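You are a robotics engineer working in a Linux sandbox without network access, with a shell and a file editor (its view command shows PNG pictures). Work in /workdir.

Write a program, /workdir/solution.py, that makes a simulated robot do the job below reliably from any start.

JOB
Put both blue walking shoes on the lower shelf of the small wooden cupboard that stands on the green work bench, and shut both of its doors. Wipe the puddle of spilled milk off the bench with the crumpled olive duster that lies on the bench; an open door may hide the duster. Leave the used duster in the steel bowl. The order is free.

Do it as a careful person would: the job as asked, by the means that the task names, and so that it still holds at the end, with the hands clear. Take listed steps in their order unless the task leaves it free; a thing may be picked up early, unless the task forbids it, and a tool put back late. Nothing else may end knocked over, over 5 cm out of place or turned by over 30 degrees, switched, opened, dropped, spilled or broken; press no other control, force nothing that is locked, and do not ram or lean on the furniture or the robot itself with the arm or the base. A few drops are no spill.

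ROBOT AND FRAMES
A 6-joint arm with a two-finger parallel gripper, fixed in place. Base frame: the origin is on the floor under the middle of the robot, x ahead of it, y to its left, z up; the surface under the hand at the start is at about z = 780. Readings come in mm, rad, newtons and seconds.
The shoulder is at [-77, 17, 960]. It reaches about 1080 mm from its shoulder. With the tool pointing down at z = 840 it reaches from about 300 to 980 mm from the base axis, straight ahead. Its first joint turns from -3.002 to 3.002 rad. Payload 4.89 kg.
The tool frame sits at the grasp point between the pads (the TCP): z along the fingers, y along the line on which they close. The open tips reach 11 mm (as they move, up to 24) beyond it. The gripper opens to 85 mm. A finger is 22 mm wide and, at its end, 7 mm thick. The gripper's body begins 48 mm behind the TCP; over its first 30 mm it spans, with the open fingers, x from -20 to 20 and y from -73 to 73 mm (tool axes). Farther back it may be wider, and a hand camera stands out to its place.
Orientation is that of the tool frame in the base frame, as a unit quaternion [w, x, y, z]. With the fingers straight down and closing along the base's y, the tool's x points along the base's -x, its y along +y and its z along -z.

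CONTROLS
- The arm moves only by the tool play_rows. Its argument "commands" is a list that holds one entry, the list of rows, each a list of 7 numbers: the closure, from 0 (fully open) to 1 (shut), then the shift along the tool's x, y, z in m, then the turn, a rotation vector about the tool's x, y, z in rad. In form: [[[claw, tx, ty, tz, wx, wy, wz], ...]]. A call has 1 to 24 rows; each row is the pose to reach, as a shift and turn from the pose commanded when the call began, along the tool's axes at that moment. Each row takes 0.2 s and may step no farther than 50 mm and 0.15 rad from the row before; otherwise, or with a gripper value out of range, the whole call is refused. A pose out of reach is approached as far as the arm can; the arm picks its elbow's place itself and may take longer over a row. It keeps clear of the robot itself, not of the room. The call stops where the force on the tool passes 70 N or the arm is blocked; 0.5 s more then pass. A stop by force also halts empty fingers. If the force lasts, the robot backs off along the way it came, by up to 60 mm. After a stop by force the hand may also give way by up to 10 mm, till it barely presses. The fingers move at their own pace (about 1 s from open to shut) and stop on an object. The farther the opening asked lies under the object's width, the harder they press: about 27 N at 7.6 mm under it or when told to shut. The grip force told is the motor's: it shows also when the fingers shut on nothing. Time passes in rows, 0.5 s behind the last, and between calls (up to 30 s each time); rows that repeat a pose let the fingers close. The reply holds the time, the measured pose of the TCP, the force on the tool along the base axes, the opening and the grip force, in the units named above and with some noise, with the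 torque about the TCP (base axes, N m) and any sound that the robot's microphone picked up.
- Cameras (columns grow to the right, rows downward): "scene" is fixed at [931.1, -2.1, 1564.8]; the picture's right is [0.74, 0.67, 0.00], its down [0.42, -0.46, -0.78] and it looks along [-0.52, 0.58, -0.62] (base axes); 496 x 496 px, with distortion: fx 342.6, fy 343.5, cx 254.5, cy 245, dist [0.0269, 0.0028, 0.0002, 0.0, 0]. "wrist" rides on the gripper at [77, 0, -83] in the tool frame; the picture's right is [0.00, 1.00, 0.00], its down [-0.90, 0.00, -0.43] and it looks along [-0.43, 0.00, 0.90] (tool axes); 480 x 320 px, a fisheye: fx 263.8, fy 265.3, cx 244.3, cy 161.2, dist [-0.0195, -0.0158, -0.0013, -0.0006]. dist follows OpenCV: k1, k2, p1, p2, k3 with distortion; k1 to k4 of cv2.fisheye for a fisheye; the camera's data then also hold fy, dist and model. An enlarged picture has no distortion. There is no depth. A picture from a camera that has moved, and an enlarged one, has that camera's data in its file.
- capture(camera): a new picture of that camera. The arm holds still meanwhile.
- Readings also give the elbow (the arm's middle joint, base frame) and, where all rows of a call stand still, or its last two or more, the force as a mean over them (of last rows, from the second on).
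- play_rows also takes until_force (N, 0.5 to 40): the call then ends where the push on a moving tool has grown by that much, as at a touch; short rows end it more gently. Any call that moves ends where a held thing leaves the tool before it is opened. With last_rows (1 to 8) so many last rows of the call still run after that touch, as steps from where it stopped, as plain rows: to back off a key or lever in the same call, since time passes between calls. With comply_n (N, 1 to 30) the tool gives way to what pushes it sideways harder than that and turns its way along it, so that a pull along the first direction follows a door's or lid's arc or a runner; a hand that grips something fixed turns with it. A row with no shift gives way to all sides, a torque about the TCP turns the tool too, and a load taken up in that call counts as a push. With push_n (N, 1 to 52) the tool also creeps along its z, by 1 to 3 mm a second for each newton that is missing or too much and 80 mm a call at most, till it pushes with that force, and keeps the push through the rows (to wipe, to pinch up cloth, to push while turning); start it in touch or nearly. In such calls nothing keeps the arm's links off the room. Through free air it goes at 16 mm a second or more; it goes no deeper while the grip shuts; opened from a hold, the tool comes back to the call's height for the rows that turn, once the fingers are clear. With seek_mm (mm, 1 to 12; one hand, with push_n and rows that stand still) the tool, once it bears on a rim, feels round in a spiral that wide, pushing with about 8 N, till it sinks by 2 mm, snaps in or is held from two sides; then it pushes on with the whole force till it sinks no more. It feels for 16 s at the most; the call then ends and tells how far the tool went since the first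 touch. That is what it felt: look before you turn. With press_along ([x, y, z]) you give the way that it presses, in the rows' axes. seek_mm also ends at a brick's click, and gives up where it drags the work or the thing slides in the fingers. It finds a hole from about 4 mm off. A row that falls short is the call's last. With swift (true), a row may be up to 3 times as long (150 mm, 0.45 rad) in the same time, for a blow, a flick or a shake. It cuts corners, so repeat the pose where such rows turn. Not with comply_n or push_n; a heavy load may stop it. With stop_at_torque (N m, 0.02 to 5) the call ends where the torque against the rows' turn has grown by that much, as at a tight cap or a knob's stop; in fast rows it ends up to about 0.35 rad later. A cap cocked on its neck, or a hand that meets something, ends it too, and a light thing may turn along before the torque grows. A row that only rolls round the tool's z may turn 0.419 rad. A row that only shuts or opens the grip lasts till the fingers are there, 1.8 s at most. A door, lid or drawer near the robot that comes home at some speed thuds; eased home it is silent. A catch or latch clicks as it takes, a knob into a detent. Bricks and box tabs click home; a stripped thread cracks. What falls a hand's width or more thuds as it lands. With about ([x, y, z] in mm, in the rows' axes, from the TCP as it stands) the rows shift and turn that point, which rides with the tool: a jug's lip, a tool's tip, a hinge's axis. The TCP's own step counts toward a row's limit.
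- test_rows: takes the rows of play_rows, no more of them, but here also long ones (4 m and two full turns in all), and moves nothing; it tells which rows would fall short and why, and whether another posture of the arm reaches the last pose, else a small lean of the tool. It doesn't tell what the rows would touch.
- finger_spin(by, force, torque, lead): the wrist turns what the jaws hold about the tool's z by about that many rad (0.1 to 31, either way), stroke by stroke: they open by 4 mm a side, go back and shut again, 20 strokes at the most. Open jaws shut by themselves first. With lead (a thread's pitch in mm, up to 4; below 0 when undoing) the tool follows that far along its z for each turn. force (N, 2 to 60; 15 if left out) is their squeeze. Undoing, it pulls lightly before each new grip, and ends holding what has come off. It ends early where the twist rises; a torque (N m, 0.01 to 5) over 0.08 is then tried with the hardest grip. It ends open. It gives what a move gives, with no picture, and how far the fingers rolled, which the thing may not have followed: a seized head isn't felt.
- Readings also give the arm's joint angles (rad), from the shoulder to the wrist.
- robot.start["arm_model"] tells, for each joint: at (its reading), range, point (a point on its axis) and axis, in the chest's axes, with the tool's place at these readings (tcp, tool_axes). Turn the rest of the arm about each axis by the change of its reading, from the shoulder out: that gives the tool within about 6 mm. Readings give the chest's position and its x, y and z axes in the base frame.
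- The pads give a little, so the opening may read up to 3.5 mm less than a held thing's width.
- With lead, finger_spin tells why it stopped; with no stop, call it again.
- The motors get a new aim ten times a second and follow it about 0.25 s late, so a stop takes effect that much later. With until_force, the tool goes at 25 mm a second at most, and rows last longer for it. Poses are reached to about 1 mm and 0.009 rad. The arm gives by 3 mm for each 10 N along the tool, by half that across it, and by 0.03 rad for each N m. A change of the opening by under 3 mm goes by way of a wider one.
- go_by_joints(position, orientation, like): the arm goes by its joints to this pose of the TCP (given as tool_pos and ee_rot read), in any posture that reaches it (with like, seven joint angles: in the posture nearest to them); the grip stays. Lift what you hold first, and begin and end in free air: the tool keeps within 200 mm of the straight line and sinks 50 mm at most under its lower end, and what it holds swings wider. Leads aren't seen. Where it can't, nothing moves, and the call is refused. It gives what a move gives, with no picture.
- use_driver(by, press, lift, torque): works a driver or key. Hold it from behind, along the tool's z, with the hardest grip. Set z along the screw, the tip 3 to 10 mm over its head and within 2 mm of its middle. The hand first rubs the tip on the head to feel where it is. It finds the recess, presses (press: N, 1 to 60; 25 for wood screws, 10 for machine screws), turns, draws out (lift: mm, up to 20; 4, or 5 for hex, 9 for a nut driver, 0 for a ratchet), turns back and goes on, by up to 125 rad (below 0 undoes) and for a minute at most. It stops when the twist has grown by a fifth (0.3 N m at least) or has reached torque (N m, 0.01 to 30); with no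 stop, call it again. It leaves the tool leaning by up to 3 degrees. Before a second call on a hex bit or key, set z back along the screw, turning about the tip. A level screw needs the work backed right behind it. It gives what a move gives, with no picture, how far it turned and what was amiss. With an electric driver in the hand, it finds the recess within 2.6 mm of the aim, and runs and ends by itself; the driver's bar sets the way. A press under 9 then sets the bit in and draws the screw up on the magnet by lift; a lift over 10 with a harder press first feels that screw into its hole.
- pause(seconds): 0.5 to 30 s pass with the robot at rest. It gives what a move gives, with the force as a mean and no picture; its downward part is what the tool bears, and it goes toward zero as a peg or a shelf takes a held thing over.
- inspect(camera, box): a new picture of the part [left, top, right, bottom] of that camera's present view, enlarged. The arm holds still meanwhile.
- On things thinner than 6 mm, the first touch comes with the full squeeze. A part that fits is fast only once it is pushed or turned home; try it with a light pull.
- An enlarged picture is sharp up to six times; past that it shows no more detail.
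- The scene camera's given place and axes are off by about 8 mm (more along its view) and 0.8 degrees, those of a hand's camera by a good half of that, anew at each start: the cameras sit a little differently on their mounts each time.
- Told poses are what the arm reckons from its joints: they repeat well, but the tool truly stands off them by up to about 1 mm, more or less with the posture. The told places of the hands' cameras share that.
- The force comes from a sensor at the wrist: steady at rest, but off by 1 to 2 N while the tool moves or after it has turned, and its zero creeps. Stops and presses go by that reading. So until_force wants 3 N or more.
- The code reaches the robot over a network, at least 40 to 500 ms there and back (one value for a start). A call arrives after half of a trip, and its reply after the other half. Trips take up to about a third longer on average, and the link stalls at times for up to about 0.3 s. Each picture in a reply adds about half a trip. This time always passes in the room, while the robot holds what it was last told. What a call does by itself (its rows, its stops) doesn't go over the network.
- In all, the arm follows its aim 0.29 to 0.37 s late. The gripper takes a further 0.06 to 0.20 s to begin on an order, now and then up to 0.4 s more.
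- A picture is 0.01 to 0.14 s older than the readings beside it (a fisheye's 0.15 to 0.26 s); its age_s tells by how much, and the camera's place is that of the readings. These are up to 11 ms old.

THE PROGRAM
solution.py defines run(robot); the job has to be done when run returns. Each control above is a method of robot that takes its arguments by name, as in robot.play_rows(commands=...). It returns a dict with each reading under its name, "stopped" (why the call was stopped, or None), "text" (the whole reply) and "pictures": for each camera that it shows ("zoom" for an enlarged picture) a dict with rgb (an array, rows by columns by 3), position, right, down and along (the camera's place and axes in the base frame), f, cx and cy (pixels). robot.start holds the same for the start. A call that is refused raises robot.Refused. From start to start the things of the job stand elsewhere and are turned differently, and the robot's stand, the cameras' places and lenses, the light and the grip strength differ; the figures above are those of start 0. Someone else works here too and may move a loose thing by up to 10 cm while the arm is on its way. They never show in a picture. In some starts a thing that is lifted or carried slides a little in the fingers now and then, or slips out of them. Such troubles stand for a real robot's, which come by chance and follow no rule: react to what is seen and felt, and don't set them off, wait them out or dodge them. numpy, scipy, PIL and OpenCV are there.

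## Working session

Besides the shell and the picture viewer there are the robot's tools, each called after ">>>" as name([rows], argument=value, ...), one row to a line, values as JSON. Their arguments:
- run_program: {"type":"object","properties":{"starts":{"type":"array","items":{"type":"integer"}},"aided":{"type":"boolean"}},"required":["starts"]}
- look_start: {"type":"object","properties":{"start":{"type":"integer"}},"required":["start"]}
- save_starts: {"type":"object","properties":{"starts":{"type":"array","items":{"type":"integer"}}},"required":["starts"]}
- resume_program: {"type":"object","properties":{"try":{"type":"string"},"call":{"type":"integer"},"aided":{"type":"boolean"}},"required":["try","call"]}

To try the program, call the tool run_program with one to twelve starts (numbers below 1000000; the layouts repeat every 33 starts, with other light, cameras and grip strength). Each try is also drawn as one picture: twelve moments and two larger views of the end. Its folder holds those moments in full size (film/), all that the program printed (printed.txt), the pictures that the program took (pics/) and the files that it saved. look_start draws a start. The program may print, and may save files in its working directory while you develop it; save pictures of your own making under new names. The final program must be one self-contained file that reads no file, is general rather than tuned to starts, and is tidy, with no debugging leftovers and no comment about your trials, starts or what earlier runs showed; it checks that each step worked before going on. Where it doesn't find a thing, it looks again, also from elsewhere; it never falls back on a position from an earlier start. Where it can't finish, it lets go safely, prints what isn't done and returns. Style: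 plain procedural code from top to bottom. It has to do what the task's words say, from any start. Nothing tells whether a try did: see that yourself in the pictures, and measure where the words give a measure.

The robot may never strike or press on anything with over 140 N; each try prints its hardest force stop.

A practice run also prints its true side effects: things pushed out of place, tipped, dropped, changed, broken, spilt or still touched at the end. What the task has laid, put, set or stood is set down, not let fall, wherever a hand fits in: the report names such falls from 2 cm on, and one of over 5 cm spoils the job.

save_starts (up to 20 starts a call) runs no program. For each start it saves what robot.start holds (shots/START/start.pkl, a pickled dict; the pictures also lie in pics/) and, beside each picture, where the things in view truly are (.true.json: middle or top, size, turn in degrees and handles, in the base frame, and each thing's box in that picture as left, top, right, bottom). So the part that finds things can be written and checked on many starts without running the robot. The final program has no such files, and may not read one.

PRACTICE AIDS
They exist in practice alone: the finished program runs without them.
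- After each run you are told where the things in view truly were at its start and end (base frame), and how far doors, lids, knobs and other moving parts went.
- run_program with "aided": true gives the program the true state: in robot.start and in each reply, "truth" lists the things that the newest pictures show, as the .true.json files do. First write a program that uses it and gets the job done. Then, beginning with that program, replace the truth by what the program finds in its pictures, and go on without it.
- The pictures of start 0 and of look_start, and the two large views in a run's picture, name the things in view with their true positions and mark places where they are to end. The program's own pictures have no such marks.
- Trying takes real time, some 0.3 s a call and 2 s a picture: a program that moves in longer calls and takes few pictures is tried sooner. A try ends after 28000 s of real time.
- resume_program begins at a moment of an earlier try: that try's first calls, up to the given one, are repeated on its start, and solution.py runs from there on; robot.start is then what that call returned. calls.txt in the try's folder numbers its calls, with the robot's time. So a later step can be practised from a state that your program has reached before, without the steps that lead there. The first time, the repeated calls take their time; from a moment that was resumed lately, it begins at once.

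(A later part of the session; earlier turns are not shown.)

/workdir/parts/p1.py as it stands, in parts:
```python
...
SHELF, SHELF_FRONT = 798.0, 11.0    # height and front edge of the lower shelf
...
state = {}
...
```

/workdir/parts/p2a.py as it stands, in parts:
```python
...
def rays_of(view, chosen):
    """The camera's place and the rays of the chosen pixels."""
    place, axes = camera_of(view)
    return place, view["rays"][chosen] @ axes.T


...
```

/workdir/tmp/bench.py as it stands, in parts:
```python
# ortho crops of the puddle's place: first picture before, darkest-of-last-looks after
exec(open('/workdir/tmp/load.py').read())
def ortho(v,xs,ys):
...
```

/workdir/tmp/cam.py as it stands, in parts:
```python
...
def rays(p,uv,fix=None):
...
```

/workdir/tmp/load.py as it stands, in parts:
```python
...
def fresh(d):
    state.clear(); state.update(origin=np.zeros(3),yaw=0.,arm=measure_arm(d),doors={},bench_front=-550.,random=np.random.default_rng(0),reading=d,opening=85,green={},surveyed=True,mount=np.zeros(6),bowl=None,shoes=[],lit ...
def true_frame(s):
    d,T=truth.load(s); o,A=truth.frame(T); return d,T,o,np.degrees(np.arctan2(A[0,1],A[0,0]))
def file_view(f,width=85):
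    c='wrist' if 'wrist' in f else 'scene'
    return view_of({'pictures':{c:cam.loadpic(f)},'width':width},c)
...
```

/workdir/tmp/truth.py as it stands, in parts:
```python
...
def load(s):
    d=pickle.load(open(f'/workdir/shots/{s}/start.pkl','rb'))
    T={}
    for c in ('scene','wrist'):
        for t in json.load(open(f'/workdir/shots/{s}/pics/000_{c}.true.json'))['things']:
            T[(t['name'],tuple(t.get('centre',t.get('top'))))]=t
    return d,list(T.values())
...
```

>>> run_program(starts=[100,101,102,103,104,105,106,109,111,114,129,132])

```text
start 100: the program ran to its end; ended at 395 s after 151 calls; force stops 0; side effects: none; picture: runs/018_start100/film.png
truly, at the start (base frame, mm): walking shoe middle [708.0, -87.0, 819.0], turned 28.0 degrees; small cupboard lower shelf top [1206.0, 315.0, 798.0], turned -45.0 degrees; walking shoe middle [1001.0, -334.0, 819.0], turned -23.0 degrees; left small cupboard door middle [772.0, 279.0, 1002.0], turned to 95.0 degrees (shut 0.0, open 112.0); right small cupboard door middle [1147.0, -94.0, 1002.0], turned to 80.0 degrees (shut 0.0, open 112.0); olive duster middle [652.0, 347.0, 793.0], its own corners [[652.0, 434.0, 781.0], [583.0, 335.0, 782.0], [632.0, 285.0, 782.0], [722.0, 367.0, 782.0]], 36% lying open; steel water bowl middle [405.0, 272.0, 813.0], turned -122.0 degrees
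truly, at the end (base frame, mm): left small cupboard door middle [965.0, 271.0, 1002.0], turned to -0.0 degrees (shut 0.0, open 112.0); right small cupboard door middle [1162.0, 74.0, 1002.0], turned to -0.0 degrees (shut 0.0, open 112.0); olive duster middle [409.0, 268.0, 803.0], its own corners [[412.0, 306.0, 788.0], [407.0, 229.0, 788.0], [435.0, 258.0, 789.0], [407.0, 319.0, 788.0]], 23% lying open; steel water bowl middle [405.0, 272.0, 813.0], turned -122.0 degrees; school shoe middle [563.0, 457.0, 815.0], turned 49.0 degrees; school shoe middle [484.0, 533.0, 815.0], turned 49.0 degrees; flat sandal middle [379.0, 644.0, 807.0], turned 33.0 degrees
truly, parts that move: left small cupboard door turns from 0 (shut) to 112 (open) degrees: 95 at the start, -0 to 95 on the way, -0 at the end; right small cupboard door turns from 0 (shut) to 112 (open) degrees: 80 at the start, 0 to 80 on the way, -0 at the end; middle bench drawer slides from 0 (shut) to 330 (open) mm: 0 at the start, 0 to 0 on the way, 0 at the end; right bench drawer slides from 0 (shut) to 330 (open) mm: 0 at the start, 0 to 0 on the way, 0 at the end; left bench drawer slides from 0 (shut) to 330 (open) mm: 0 at the start, 0 to 0 on the way, 0 at the end

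start 101: the program ran to its end; ended at 394 s after 165 calls; force stops 0; side effects: none; picture: runs/018_start101/film.png
truly, at the start (base frame, mm): walking shoe middle [392.0, -671.0, 819.0], turned 140.0 degrees; small cupboard lower shelf top [668.0, -923.0, 798.0], turned -135.0 degrees; walking shoe middle [58.0, -715.0, 819.0], turned 48.0 degrees; left small cupboard door middle [633.0, -489.0, 1002.0], turned to 95.0 degrees (shut 0.0, open 112.0); right small cupboard door middle [260.0, -864.0, 1002.0], turned to 80.0 degrees (shut 0.0, open 112.0); olive duster middle [700.0, -369.0, 793.0], its own corners [[788.0, -369.0, 781.0], [689.0, -300.0, 782.0], [639.0, -349.0, 782.0], [720.0, -439.0, 782.0]], 36% lying open; steel water bowl middle [601.0, -58.0, 813.0], turned 53.0 degrees
truly, at the end (base frame, mm): left small cupboard door middle [624.0, -682.0, 1002.0], turned to -0.0 degrees (shut 0.0, open 112.0); right small cupboard door middle [428.0, -879.0, 1002.0], turned to -0.0 degrees (shut 0.0, open 112.0); olive duster middle [602.0, -62.0, 802.0], its own corners [[620.0, -33.0, 788.0], [543.0, -65.0, 799.0], [583.0, -33.0, 796.0], [633.0, -69.0, 789.0]], 25% lying open; steel water bowl middle [601.0, -58.0, 813.0], turned 53.0 degrees; school shoe middle [810.0, -280.0, 815.0], turned -41.0 degrees; school shoe middle [887.0, -201.0, 815.0], turned -41.0 degrees; flat sandal middle [998.0, -96.0, 807.0], turned -57.0 degrees
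truly, parts that move: left small cupboard door turns from 0 (shut) to 112 (open) degrees: 95 at the start, -0 to 95 on the way, -0 at the end; right small cupboard door turns from 0 (shut) to 112 (open) degrees: 80 at the start, -0 to 80 on the way, -0 at the end

start 102: the program ran to its end; ended at 390 s after 147 calls; force stops 0; side effects: none; picture: runs/018_start102/film.png
truly, at the start (base frame, mm): walking shoe middle [585.0, -29.0, 819.0], turned -22.0 degrees; small cupboard lower shelf top [1125.0, -80.0, 798.0], turned -90.0 degrees; walking shoe middle [537.0, -319.0, 819.0], turned -22.0 degrees; left small cupboard door middle [794.0, 202.0, 1002.0], turned to 95.0 degrees (shut 0.0, open 112.0); right small cupboard door middle [795.0, -327.0, 1002.0], turned to 80.0 degrees (shut 0.0, open 112.0); olive duster middle [756.0, 334.0, 793.0], its own corners [[818.0, 396.0, 781.0], [699.0, 375.0, 782.0], [699.0, 305.0, 782.0], [820.0, 299.0, 782.0]], 36% lying open; steel water bowl middle [453.0, 424.0, 813.0], turned -79.0 degrees
truly, at the end (base frame, mm): left small cupboard door middle [924.0, 59.0, 1002.0], turned to -0.0 degrees (shut 0.0, open 112.0); right small cupboard door middle [924.0, -219.0, 1002.0], turned to -0.0 degrees (shut 0.0, open 112.0); olive duster middle [452.0, 422.0, 804.0], its own corners [[476.0, 450.0, 788.0], [419.0, 408.0, 788.0], [460.0, 426.0, 788.0], [497.0, 459.0, 797.0]], 20% lying open; steel water bowl middle [453.0, 424.0, 813.0], turned -79.0 degrees; tie of the olive duster middle [471.0, 467.0, 798.0]; school shoe middle [771.0, 475.0, 815.0], turned 4.0 degrees; school shoe middle [769.0, 585.0, 815.0], turned 4.0 degrees
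truly, parts that move: left small cupboard door turns from 0 (shut) to 112 (open) degrees: 95 at the start, -0 to 95 on the way, -0 at the end; right small cupboard door turns from 0 (shut) to 112 (open) degrees: 80 at the start, -0 to 80 on the way, -0 at the end; middle bench drawer slides from 0 (shut) to 330 (open) mm: 0 at the start, 0 to 0 on the way, 0 at the end; right bench drawer slides from 0 (shut) to 330 (open) mm: 0 at the start, 0 to 0 on the way, 0 at the end; surface cleaner bottle trigger turns from 0 (shut) to 20 (open) degrees: -0 at the start, -0 to -0 on the way, -0 at the end

start 103: the program ran to its end; ended at 383 s after 149 calls; force stops 0; side effects: none; picture: runs/018_start103/film.png
truly, at the start (base frame, mm): walking shoe middle [718.0, -69.0, 819.0], turned -160.0 degrees; small cupboard lower shelf top [1205.0, 315.0, 798.0], turned -45.0 degrees; walking shoe middle [1009.0, -21.0, 819.0], turned -26.0 degrees; left small cupboard door middle [772.0, 280.0, 1002.0], turned to 95.0 degrees (shut 0.0, open 112.0); right small cupboard door middle [1147.0, -93.0, 1002.0], turned to 80.0 degrees (shut 0.0, open 112.0); olive duster middle [652.0, 347.0, 793.0], its own corners [[652.0, 434.0, 781.0], [583.0, 335.0, 782.0], [632.0, 285.0, 782.0], [722.0, 367.0, 782.0]], 36% lying open; steel water bowl middle [372.0, 243.0, 813.0], turned 107.0 degrees; school shoe middle [562.0, 457.0, 815.0], turned 49.0 degrees; school shoe middle [484.0, 533.0, 815.0], turned 49.0 degrees
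truly, at the end (base frame, mm): left small cupboard door middle [965.0, 271.0, 1002.0], turned to -0.0 degrees (shut 0.0, open 112.0); right small cupboard door middle [1162.0, 75.0, 1002.0], turned to -0.0 degrees (shut 0.0, open 112.0); olive duster middle [378.0, 245.0, 804.0], its own corners [[369.0, 260.0, 788.0], [383.0, 203.0, 790.0], [382.0, 246.0, 788.0], [388.0, 278.0, 791.0]], 20% lying open; steel water bowl middle [372.0, 243.0, 813.0], turned 107.0 degrees; school shoe middle [562.0, 457.0, 815.0], turned 49.0 degrees; school shoe middle [484.0, 533.0, 815.0], turned 49.0 degrees; flat sandal middle [379.0, 644.0, 807.0], turned 33.0 degrees
truly, parts that move: left small cupboard door turns from 0 (shut) to 112 (open) degrees: 95 at the start, -0 to 95 on the way, -0 at the end; right small cupboard door turns from 0 (shut) to 112 (open) degrees: 80 at the start, -0 to 80 on the way, -0 at the end; right bench drawer slides from 0 (shut) to 330 (open) mm: 0 at the start, 0 to 0 on the way, 0 at the end; middle bench drawer slides from 0 (shut) to 330 (open) mm: 0 at the start, 0 to 0 on the way, 0 at the end; surface cleaner bottle trigger turns from 0 (shut) to 20 (open) degrees: -0 at the start, -0 to -0 on the way, -0 at the end; left bench drawer slides from 0 (shut) to 330 (open) mm: 0 at the start, 0 to 0 on the way, 0 at the end

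start 104: the program ran to its end; ended at 444 s after 183 calls; force stops 0; side effects: none; picture: runs/018_start104/film.png
truly, at the start (base frame, mm): walking shoe middle [755.0, -34.0, 819.0], turned -113.0 degrees; small cupboard lower shelf top [1075.0, -130.0, 798.0], turned -90.0 degrees; walking shoe middle [420.0, -427.0, 819.0], turned -88.0 degrees; left small cupboard door middle [744.0, 152.0, 1002.0], turned to 95.0 degrees (shut 0.0, open 112.0); right small cupboard door middle [745.0, -378.0, 1002.0], turned to 80.0 degrees (shut 0.0, open 112.0); olive duster middle [706.0, 284.0, 793.0], its own corners [[768.0, 346.0, 781.0], [649.0, 325.0, 782.0], [649.0, 254.0, 782.0], [770.0, 248.0, 782.0]], 36% lying open; steel water bowl middle [447.0, 442.0, 813.0], turned -86.0 degrees
truly, at the end (base frame, mm): left small cupboard door middle [874.0, 9.0, 1002.0], turned to -0.0 degrees (shut 0.0, open 112.0); right small cupboard door middle [874.0, -269.0, 1002.0], turned to -0.0 degrees (shut 0.0, open 112.0); olive duster middle [453.0, 436.0, 804.0], its own corners [[485.0, 461.0, 788.0], [423.0, 419.0, 795.0], [428.0, 417.0, 788.0], [484.0, 475.0, 788.0]], 20% lying open; steel water bowl middle [447.0, 442.0, 813.0], turned -86.0 degrees; school shoe middle [721.0, 425.0, 815.0], turned 4.0 degrees; school shoe middle [719.0, 535.0, 815.0], turned 4.0 degrees; flat sandal middle [724.0, 687.0, 807.0], turned -12.0 degrees; dark shoe brush middle [880.0, 280.0, 799.0], turned -84.0 degrees
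truly, parts that move: left small cupboard door turns from 0 (shut) to 112 (open) degrees: 95 at the start, -0 to 95 on the way, -0 at the end; right small cupboard door turns from 0 (shut) to 112 (open) degrees: 80 at the start, 0 to 80 on the way, -0 at the end; middle bench drawer slides from 0 (shut) to 330 (open) mm: 0 at the start, 0 to 0 on the way, 0 at the end; surface cleaner bottle trigger turns from 0 (shut) to 20 (open) degrees: -0 at the start, -0 to -0 on the way, -0 at the end; right bench drawer slides from 0 (shut) to 330 (open) mm: 0 at the start, 0 to 0 on the way, 0 at the end; left bench drawer slides from 0 (shut) to 330 (open) mm: 0 at the start, 0 to 0 on the way, 0 at the end

start 105: the program ran to its end; ended at 411 s after 150 calls; force stops 0; side effects: none; picture: runs/018_start105/film.png
truly, at the start (base frame, mm): walking shoe middle [608.0, -107.0, 819.0], turned -177.0 degrees; small cupboard lower shelf top [1075.0, -230.0, 798.0], turned -90.0 degrees; walking shoe middle [439.0, -319.0, 819.0], turned -23.0 degrees; left small cupboard door middle [744.0, 52.0, 1002.0], turned to 95.0 degrees (shut 0.0, open 112.0); right small cupboard door middle [745.0, -477.0, 1002.0], turned to 80.0 degrees (shut 0.0, open 112.0); olive duster middle [706.0, 184.0, 793.0], its own corners [[768.0, 246.0, 781.0], [649.0, 225.0, 782.0], [649.0, 155.0, 782.0], [770.0, 149.0, 782.0]], 36% lying open; steel water bowl middle [431.0, 359.0, 813.0], turned 49.0 degrees
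truly, at the end (base frame, mm): left small cupboard door middle [874.0, -91.0, 1002.0], turned to -0.0 degrees (shut 0.0, open 112.0); right small cupboard door middle [874.0, -369.0, 1002.0], turned to -0.0 degrees (shut 0.0, open 112.0); olive duster middle [428.0, 355.0, 802.0], its own corners [[451.0, 388.0, 788.0], [373.0, 330.0, 803.0], [410.0, 314.0, 791.0], [448.0, 399.0, 788.0]], 22% lying open; steel water bowl middle [431.0, 359.0, 813.0], turned 49.0 degrees; school shoe middle [719.0, 435.0, 815.0], turned 4.0 degrees; school shoe middle [721.0, 325.0, 815.0], turned 4.0 degrees; flat sandal middle [724.0, 587.0, 807.0], turned -12.0 degrees
truly, parts that move: left small cupboard door turns from 0 (shut) to 112 (open) degrees: 95 at the start, -0 to 95 on the way, -0 at the end; right small cupboard door turns from 0 (shut) to 112 (open) degrees: 80 at the start, -0 to 80 on the way, -0 at the end; middle bench drawer slides from 0 (shut) to 330 (open) mm: 0 at the start, 0 to 0 on the way, 0 at the end; surface cleaner bottle trigger turns from 0 (shut) to 20 (open) degrees: -0 at the start, -0 to -0 on the way, -0 at the end; right bench drawer slides from 0 (shut) to 330 (open) mm: 0 at the start, 0 to 0 on the way, 0 at the end; left bench drawer slides from 0 (shut) to 330 (open) mm: 0 at the start, 0 to 0 on the way, 0 at the end

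start 106: the program ran to its end; ended at 397 s after 161 calls; force stops 0; side effects: none; picture: runs/018_start106/film.png
truly, at the start (base frame, mm): walking shoe middle [500.0, 537.0, 819.0], turned -106.0 degrees; small cupboard lower shelf top [852.0, 739.0, 798.0], turned -45.0 degrees; walking shoe middle [498.0, 177.0, 819.0], turned -9.0 degrees; left small cupboard door middle [419.0, 704.0, 1002.0], turned to 95.0 degrees (shut 0.0, open 112.0); right small cupboard door middle [794.0, 331.0, 1002.0], turned to 80.0 degrees (shut 0.0, open 112.0); olive duster middle [298.0, 771.0, 793.0], its own corners [[298.0, 858.0, 781.0], [230.0, 759.0, 782.0], [279.0, 709.0, 782.0], [369.0, 791.0, 782.0]], 36% lying open; steel water bowl middle [28.0, 710.0, 813.0], turned -5.0 degrees
truly, at the end (base frame, mm): left small cupboard door middle [611.0, 695.0, 1002.0], turned to -0.0 degrees (shut 0.0, open 112.0); right small cupboard door middle [808.0, 498.0, 1002.0], turned to -0.0 degrees (shut 0.0, open 112.0); olive duster middle [31.0, 709.0, 803.0], its own corners [[41.0, 755.0, 788.0], [57.0, 682.0, 792.0], [-1.0, 695.0, 788.0], [16.0, 755.0, 788.0]], 21% lying open; steel water bowl middle [28.0, 710.0, 813.0], turned -5.0 degrees; school shoe middle [209.0, 881.0, 815.0], turned 49.0 degrees; school shoe middle [130.0, 957.0, 815.0], turned 49.0 degrees
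truly, parts that move: left small cupboard door turns from 0 (shut) to 112 (open) degrees: 95 at the start, -0 to 95 on the way, -0 at the end; right small cupboard door turns from 0 (shut) to 112 (open) degrees: 80 at the start, 0 to 80 on the way, -0 at the end; right bench drawer slides from 0 (shut) to 330 (open) mm: 0 at the start, 0 to 0 on the way, 0 at the end; surface cleaner bottle trigger turns from 0 (shut) to 20 (open) degrees: -0 at the start, -0 to -0 on the way, -0 at the end

start 109: the program ran to its end; ended at 523 s after 211 calls; force stops 0; side effects: none; picture: runs/018_start109/film.png
truly, at the start (base frame, mm): walking shoe middle [516.0, 529.0, 819.0], turned -141.0 degrees; small cupboard lower shelf top [852.0, 739.0, 798.0], turned -45.0 degrees; walking shoe middle [641.0, 276.0, 819.0], turned -128.0 degrees; left small cupboard door middle [419.0, 704.0, 1002.0], turned to 95.0 degrees (shut 0.0, open 112.0); right small cupboard door middle [794.0, 331.0, 1002.0], turned to 80.0 degrees (shut 0.0, open 112.0); olive duster middle [298.0, 771.0, 793.0], its own corners [[298.0, 858.0, 781.0], [230.0, 759.0, 782.0], [279.0, 709.0, 782.0], [369.0, 791.0, 782.0]], 36% lying open; steel water bowl middle [52.0, 650.0, 813.0], turned -87.0 degrees
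truly, at the end (base frame, mm): left small cupboard door middle [611.0, 695.0, 1002.0], turned to -0.0 degrees (shut 0.0, open 112.0); right small cupboard door middle [808.0, 498.0, 1002.0], turned to -0.0 degrees (shut 0.0, open 112.0); olive duster middle [62.0, 644.0, 802.0], its own corners [[53.0, 696.0, 789.0], [57.0, 628.0, 792.0], [79.0, 599.0, 798.0], [99.0, 670.0, 794.0]], 23% lying open; steel water bowl middle [52.0, 650.0, 813.0], turned -87.0 degrees; tie of the olive duster middle [99.0, 642.0, 798.0]; school shoe middle [209.0, 881.0, 815.0], turned 49.0 degrees; school shoe middle [130.0, 957.0, 815.0], turned 49.0 degrees; dark shoe brush middle [424.0, 891.0, 799.0], turned -39.0 degrees
truly, parts that move: left small cupboard door turns from 0 (shut) to 112 (open) degrees: 95 at the start, -0 to 95 on the way, -0 at the end; right small cupboard door turns from 0 (shut) to 112 (open) degrees: 80 at the start, 0 to 82.5 on the way, -0 at the end; right bench drawer slides from 0 (shut) to 330 (open) mm: 0 at the start, 0 to 0 on the way, 0 at the end; middle bench drawer slides from 0 (shut) to 330 (open) mm: 0 at the start, 0 to 0 on the way, 0 at the end; surface cleaner bottle trigger turns from 0 (shut) to 20 (open) degrees: -0 at the start, -0 to -0 on the way, -0 at the end; left bench drawer slides from 0 (shut) to 330 (open) mm: 0 at the start, 0 to 0 on the way, 0 at the end

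start 111: the program ran to its end; ended at 422 s after 148 calls; force stops 0; side effects: none; picture: runs/018_start111/film.png
truly, at the start (base frame, mm): walking shoe middle [863.0, 153.0, 819.0], turned 13.0 degrees; small cupboard lower shelf top [1206.0, 315.0, 798.0], turned -45.0 degrees; walking shoe middle [806.0, -55.0, 819.0], turned -44.0 degrees; left small cupboard door middle [772.0, 279.0, 1002.0], turned to 95.0 degrees (shut 0.0, open 112.0); right small cupboard door middle [1147.0, -94.0, 1002.0], turned to 80.0 degrees (shut 0.0, open 112.0); olive duster middle [652.0, 347.0, 793.0], its own corners [[652.0, 434.0, 781.0], [583.0, 335.0, 782.0], [632.0, 285.0, 782.0], [722.0, 367.0, 782.0]], 36% lying open; steel water bowl middle [308.0, 301.0, 813.0], turned 135.0 degrees
truly, at the end (base frame, mm): left small cupboard door middle [965.0, 271.0, 1002.0], turned to -0.0 degrees (shut 0.0, open 112.0); right small cupboard door middle [1162.0, 74.0, 1002.0], turned to -0.0 degrees (shut 0.0, open 112.0); olive duster middle [311.0, 297.0, 804.0], its own corners [[305.0, 330.0, 789.0], [313.0, 267.0, 789.0], [352.0, 288.0, 788.0], [291.0, 338.0, 796.0]], 23% lying open; steel water bowl middle [308.0, 301.0, 813.0], turned 135.0 degrees; school shoe middle [484.0, 533.0, 815.0], turned 49.0 degrees; flat sandal middle [379.0, 644.0, 807.0], turned 33.0 degrees; school shoe middle [563.0, 457.0, 815.0], turned 49.0 degrees
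truly, parts that move: left small cupboard door turns from 0 (shut) to 112 (open) degrees: 95 at the start, -0 to 95 on the way, -0 at the end; right small cupboard door turns from 0 (shut) to 112 (open) degrees: 80 at the start, -0 to 80 on the way, -0 at the end; middle bench drawer slides from 0 (shut) to 330 (open) mm: 0 at the start, 0 to 0 on the way, 0 at the end; right bench drawer slides from 0 (shut) to 330 (open) mm: 0 at the start, 0 to 0 on the way, 0 at the end; surface cleaner bottle trigger turns from 0 (shut) to 20 (open) degrees: -0 at the start, -0 to -0 on the way, -0 at the end; left bench drawer slides from 0 (shut) to 330 (open) mm: 0 at the start, 0 to 0 on the way, 0 at the end

start 114: the program ran to its end; ended at 469 s after 194 calls; force stops 0; side effects: none; picture: runs/018_start114/film.png
truly, at the start (base frame, mm): walking shoe middle [530.0, -56.0, 819.0], turned 152.0 degrees; walking shoe middle [231.0, -117.0, 819.0], turned 91.0 degrees; left small cupboard door middle [594.0, 102.0, 1002.0], turned to 95.0 degrees (shut 0.0, open 112.0); right small cupboard door middle [595.0, -428.0, 1002.0], turned to 80.0 degrees (shut 0.0, open 112.0); olive duster middle [556.0, 234.0, 793.0], its own corners [[618.0, 296.0, 781.0], [499.0, 275.0, 782.0], [499.0, 204.0, 782.0], [620.0, 198.0, 782.0]], 36% lying open; steel water bowl middle [323.0, 327.0, 813.0], turned 143.0 degrees; school shoe middle [571.0, 375.0, 815.0], turned 4.0 degrees; school shoe middle [569.0, 485.0, 815.0], turned 4.0 degrees; tie of the olive duster middle [655.0, 230.0, 782.0]; dark shoe brush middle [730.0, 230.0, 799.0], turned -84.0 degrees
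truly, at the end (base frame, mm): left small cupboard door middle [724.0, -41.0, 1002.0], turned to -0.0 degrees (shut 0.0, open 112.0); right small cupboard door middle [724.0, -319.0, 1002.0], turned to -0.0 degrees (shut 0.0, open 112.0); olive duster middle [327.0, 327.0, 805.0], its own corners [[302.0, 310.0, 788.0], [360.0, 358.0, 788.0], [340.0, 367.0, 788.0], [315.0, 290.0, 791.0]], 21% lying open; steel water bowl middle [323.0, 327.0, 813.0], turned 143.0 degrees
truly, parts that move: left small cupboard door turns from 0 (shut) to 112 (open) degrees: 95 at the start, -0 to 95 on the way, -0 at the end; right small cupboard door turns from 0 (shut) to 112 (open) degrees: 80 at the start, 0 to 80 on the way, -0 at the end

start 129: the simulator could not run this start; take another

start 132: the program ran to its end; ended at 412 s after 156 calls; force stops 0; side effects: none; picture: runs/018_start132/film.png
truly, at the start (base frame, mm): walking shoe middle [452.0, 589.0, 819.0], turned 84.0 degrees; small cupboard lower shelf top [530.0, 1175.0, 798.0], turned 0.0 degrees; walking shoe middle [693.0, 459.0, 819.0], turned 0.0 degrees; left small cupboard door middle [248.0, 844.0, 1002.0], turned to 95.0 degrees (shut 0.0, open 112.0); right small cupboard door middle [777.0, 845.0, 1002.0], turned to 80.0 degrees (shut 0.0, open 112.0); olive duster middle [116.0, 806.0, 793.0], its own corners [[54.0, 868.0, 781.0], [75.0, 749.0, 782.0], [145.0, 749.0, 782.0], [151.0, 870.0, 782.0]], 36% lying open; steel water bowl middle [26.0, 522.0, 813.0], turned 128.0 degrees
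truly, at the end (base frame, mm): left small cupboard door middle [391.0, 974.0, 1002.0], turned to -0.0 degrees (shut 0.0, open 112.0); right small cupboard door middle [669.0, 974.0, 1002.0], turned to -0.0 degrees (shut 0.0, open 112.0); olive duster middle [17.0, 522.0, 804.0], its own corners [[76.0, 515.0, 795.0], [24.0, 542.0, 789.0], [-3.0, 548.0, 790.0], [44.0, 500.0, 792.0]], 19% lying open; steel water bowl middle [26.0, 522.0, 813.0], turned 128.0 degrees; school shoe middle [-25.0, 821.0, 815.0], turned 94.0 degrees; school shoe middle [-135.0, 819.0, 815.0], turned 94.0 degrees; flat sandal middle [-287.0, 824.0, 807.0], turned 78.0 degrees
truly, parts that move: left small cupboard door turns from 0 (shut) to 112 (open) degrees: 95 at the start, -0 to 95 on the way, -0 at the end; right small cupboard door turns from 0 (shut) to 112 (open) degrees: 80 at the start, 0 to 80 on the way, -0 at the end; middle bench drawer slides from 0 (shut) to 330 (open) mm: 0 at the start, 0 to 0 on the way, 0 at the end; right bench drawer slides from 0 (shut) to 330 (open) mm: 0 at the start, 0 to 0 on the way, 0 at the end; surface cleaner bottle trigger turns from 0 (shut) to 20 (open) degrees: -0 at the start, -0 to -0 on the way, -0 at the end; left bench drawer slides from 0 (shut) to 330 (open) mm: 0 at the start, 0 to 0 on the way, 0 at the end
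```

```bash
cd /workdir; ls runs | grep ^018; for r in runs/018_start*; do echo $r $(cat $r/printed.txt 2>/dev/null| wc -c) ; done; ls runs/018_start100 runs/018_start100/film; python3 tmp/bench.py $(ls -d runs/018_start* | grep -v 129)
```

```text
018_start100
018_start101
018_start102
018_start103
018_start104
018_start105
018_start106
018_start109
018_start111
018_start114
018_start132
runs/018_start100 0
runs/018_start101 0
runs/018_start102 0
runs/018_start103 0
runs/018_start104 0
runs/018_start105 0
runs/018_start106 0
runs/018_start109 0
runs/018_start111 0
runs/018_start114 0
runs/018_start132 0
runs/018_start100:
calls.txt
film
film.png
pics
printed.txt
solution.py

runs/018_start100/film:
00_0s.png
01_17s.png
02_56s.png
03_86s.png
04_113s.png
05_135s.png
06_177s.png
07_219s.png
08_263s.png
09_293s.png
10_349s.png
11_395s.png
```

View /workdir/tmp/a.png

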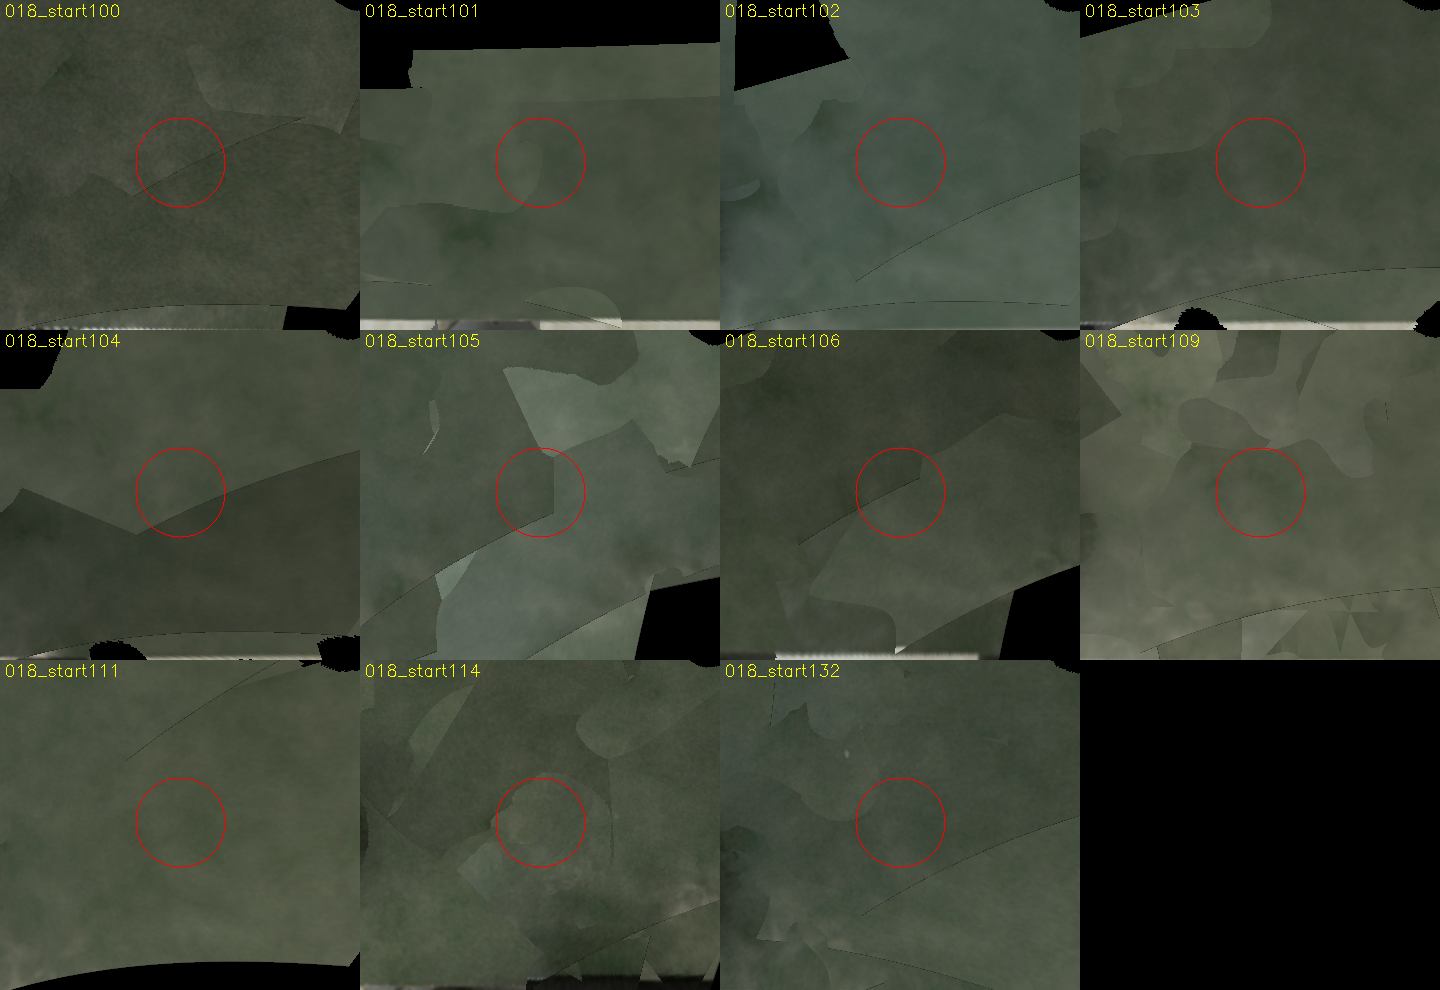

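```bash
cd /workdir && head -30 runs/018_start100/calls.txt; cat > tmp/shelf.py <<'EOF'
# last picture with two shoes before the doors are shut
import sys,glob,cv2,numpy as np
tiles=[]
for r in sys.argv[1:]:
    fs=sorted(glob.glob(r+'/pics/*_wrist.png')); cand=[]
    for f in fs:
        im=cv2.imread(f).astype(float)+8
        b=(np.log(im[...,0]/im[...,2])>0.45).sum()
        if b>1500: cand.append(f)
    # the picture before the first door look
    for f in cand[-3:]:
        im=cv2.imread(f); im=cv2.resize(im,(330,220),interpolation=cv2.INTER_AREA); im=(255*(im/255.)**0.75).astype(np.uint8)
        cv2.putText(im,r.split('start')[1]+' '+f.split('/')[-1][:3],(4,16),0,0.55,(0,255,255),1); tiles.append(im)
while len(tiles)%6: tiles.append(tiles[0]*0)
cv2.imwrite('/workdir/tmp/b.png',np.vstack([np.hstack(tiles[i:i+6]) for i in range(0,len(tiles),6)]))
EOF
python3 tmp/shelf.py runs/018_start*
```

```text
1 1.6 s play_rows
2 5.2 s play_rows
3 6.3 s pause
4 6.4 s capture
5 11.4 s play_rows
6 12.5 s pause
7 12.6 s capture
8 16.0 s play_rows
9 17.1 s pause
10 17.1 s capture
11 20.2 s play_rows
12 21.2 s pause
13 21.3 s capture
14 33.5 s play_rows
15 37.1 s play_rows
16 38.2 s pause
17 38.2 s capture
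18 45.7 s play_rows
19 47.0 s play_rows
20 48.1 s pause
21 48.2 s capture
22 49.2 s play_rows
23 50.3 s play_rows
24 55.7 s play_rows
25 57.4 s play_rows
26 58.9 s play_rows
27 80.1 s play_rows
28 82.3 s play_rows
29 83.9 s play_rows
30 85.7 s play_rows
```

View /workdir/tmp/b.png

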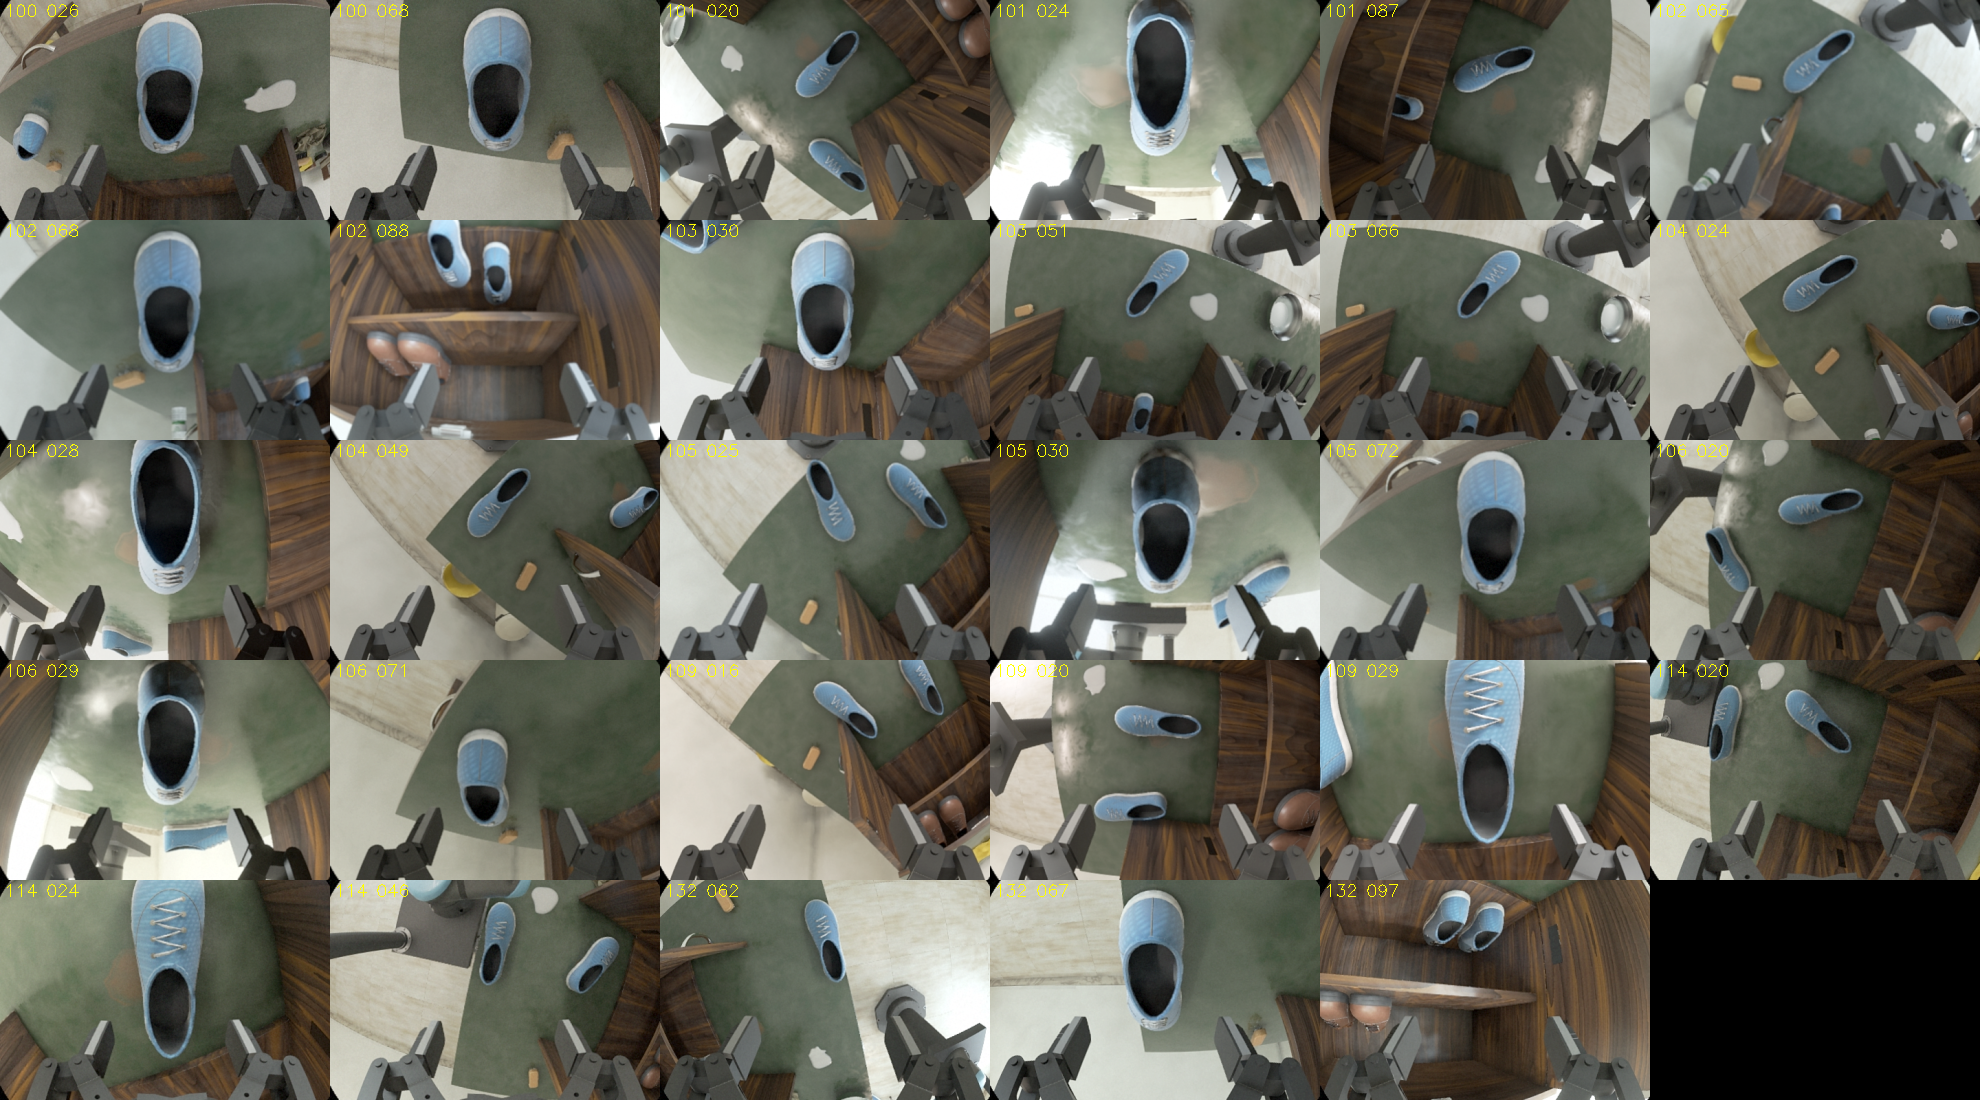

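```bash
cd /workdir && cat > tmp/shelf.py <<'EOF'
# the last pictures with the shoes before the doors are shut
exec(open('/workdir/tmp/load.py').read())
tiles=[]
for r in sys.argv[1:]:
    s=int(r.split('start')[1])%33; d,T,o,yaw=true_frame(s); fresh(d); state.update(origin=o,yaw=yaw,doors={-1:95.,1:80.})
    fs=sorted(glob.glob(r+'/pics/*_wrist.png')); file_view(fs[0]); cand=[]
    for f in fs[1:]:
        v=file_view(f); place,rays=rays_of(v,v['blue'])
        t=(SHELF+50-place[2])/np.minimum(rays[:,2],-1e-3); P=place+t[:,None]*rays
        if ((P[:,1]>0)&(P[:,1]<330)&(abs(P[:,0])<260)).sum()>150: cand.append(f)
    for f in cand[-2:]:
        im=cv2.imread(f); im=cv2.resize(im,(330,220),interpolation=cv2.INTER_AREA); im=(255*(im/255.)**0.75).astype(np.uint8)
        cv2.putText(im,r.split('start')[1]+' '+f.split('/')[-1][:3],(4,16),0,0.55,(0,255,255),1); tiles.append(im)
while len(tiles)%6: tiles.append(tiles[0]*0)
cv2.imwrite('/workdir/tmp/b.png',np.vstack([np.hstack(tiles[i:i+6]) for i in range(0,len(tiles),6)]))
EOF
python3 tmp/shelf.py runs/018_start*
```

```text
(no output)
```

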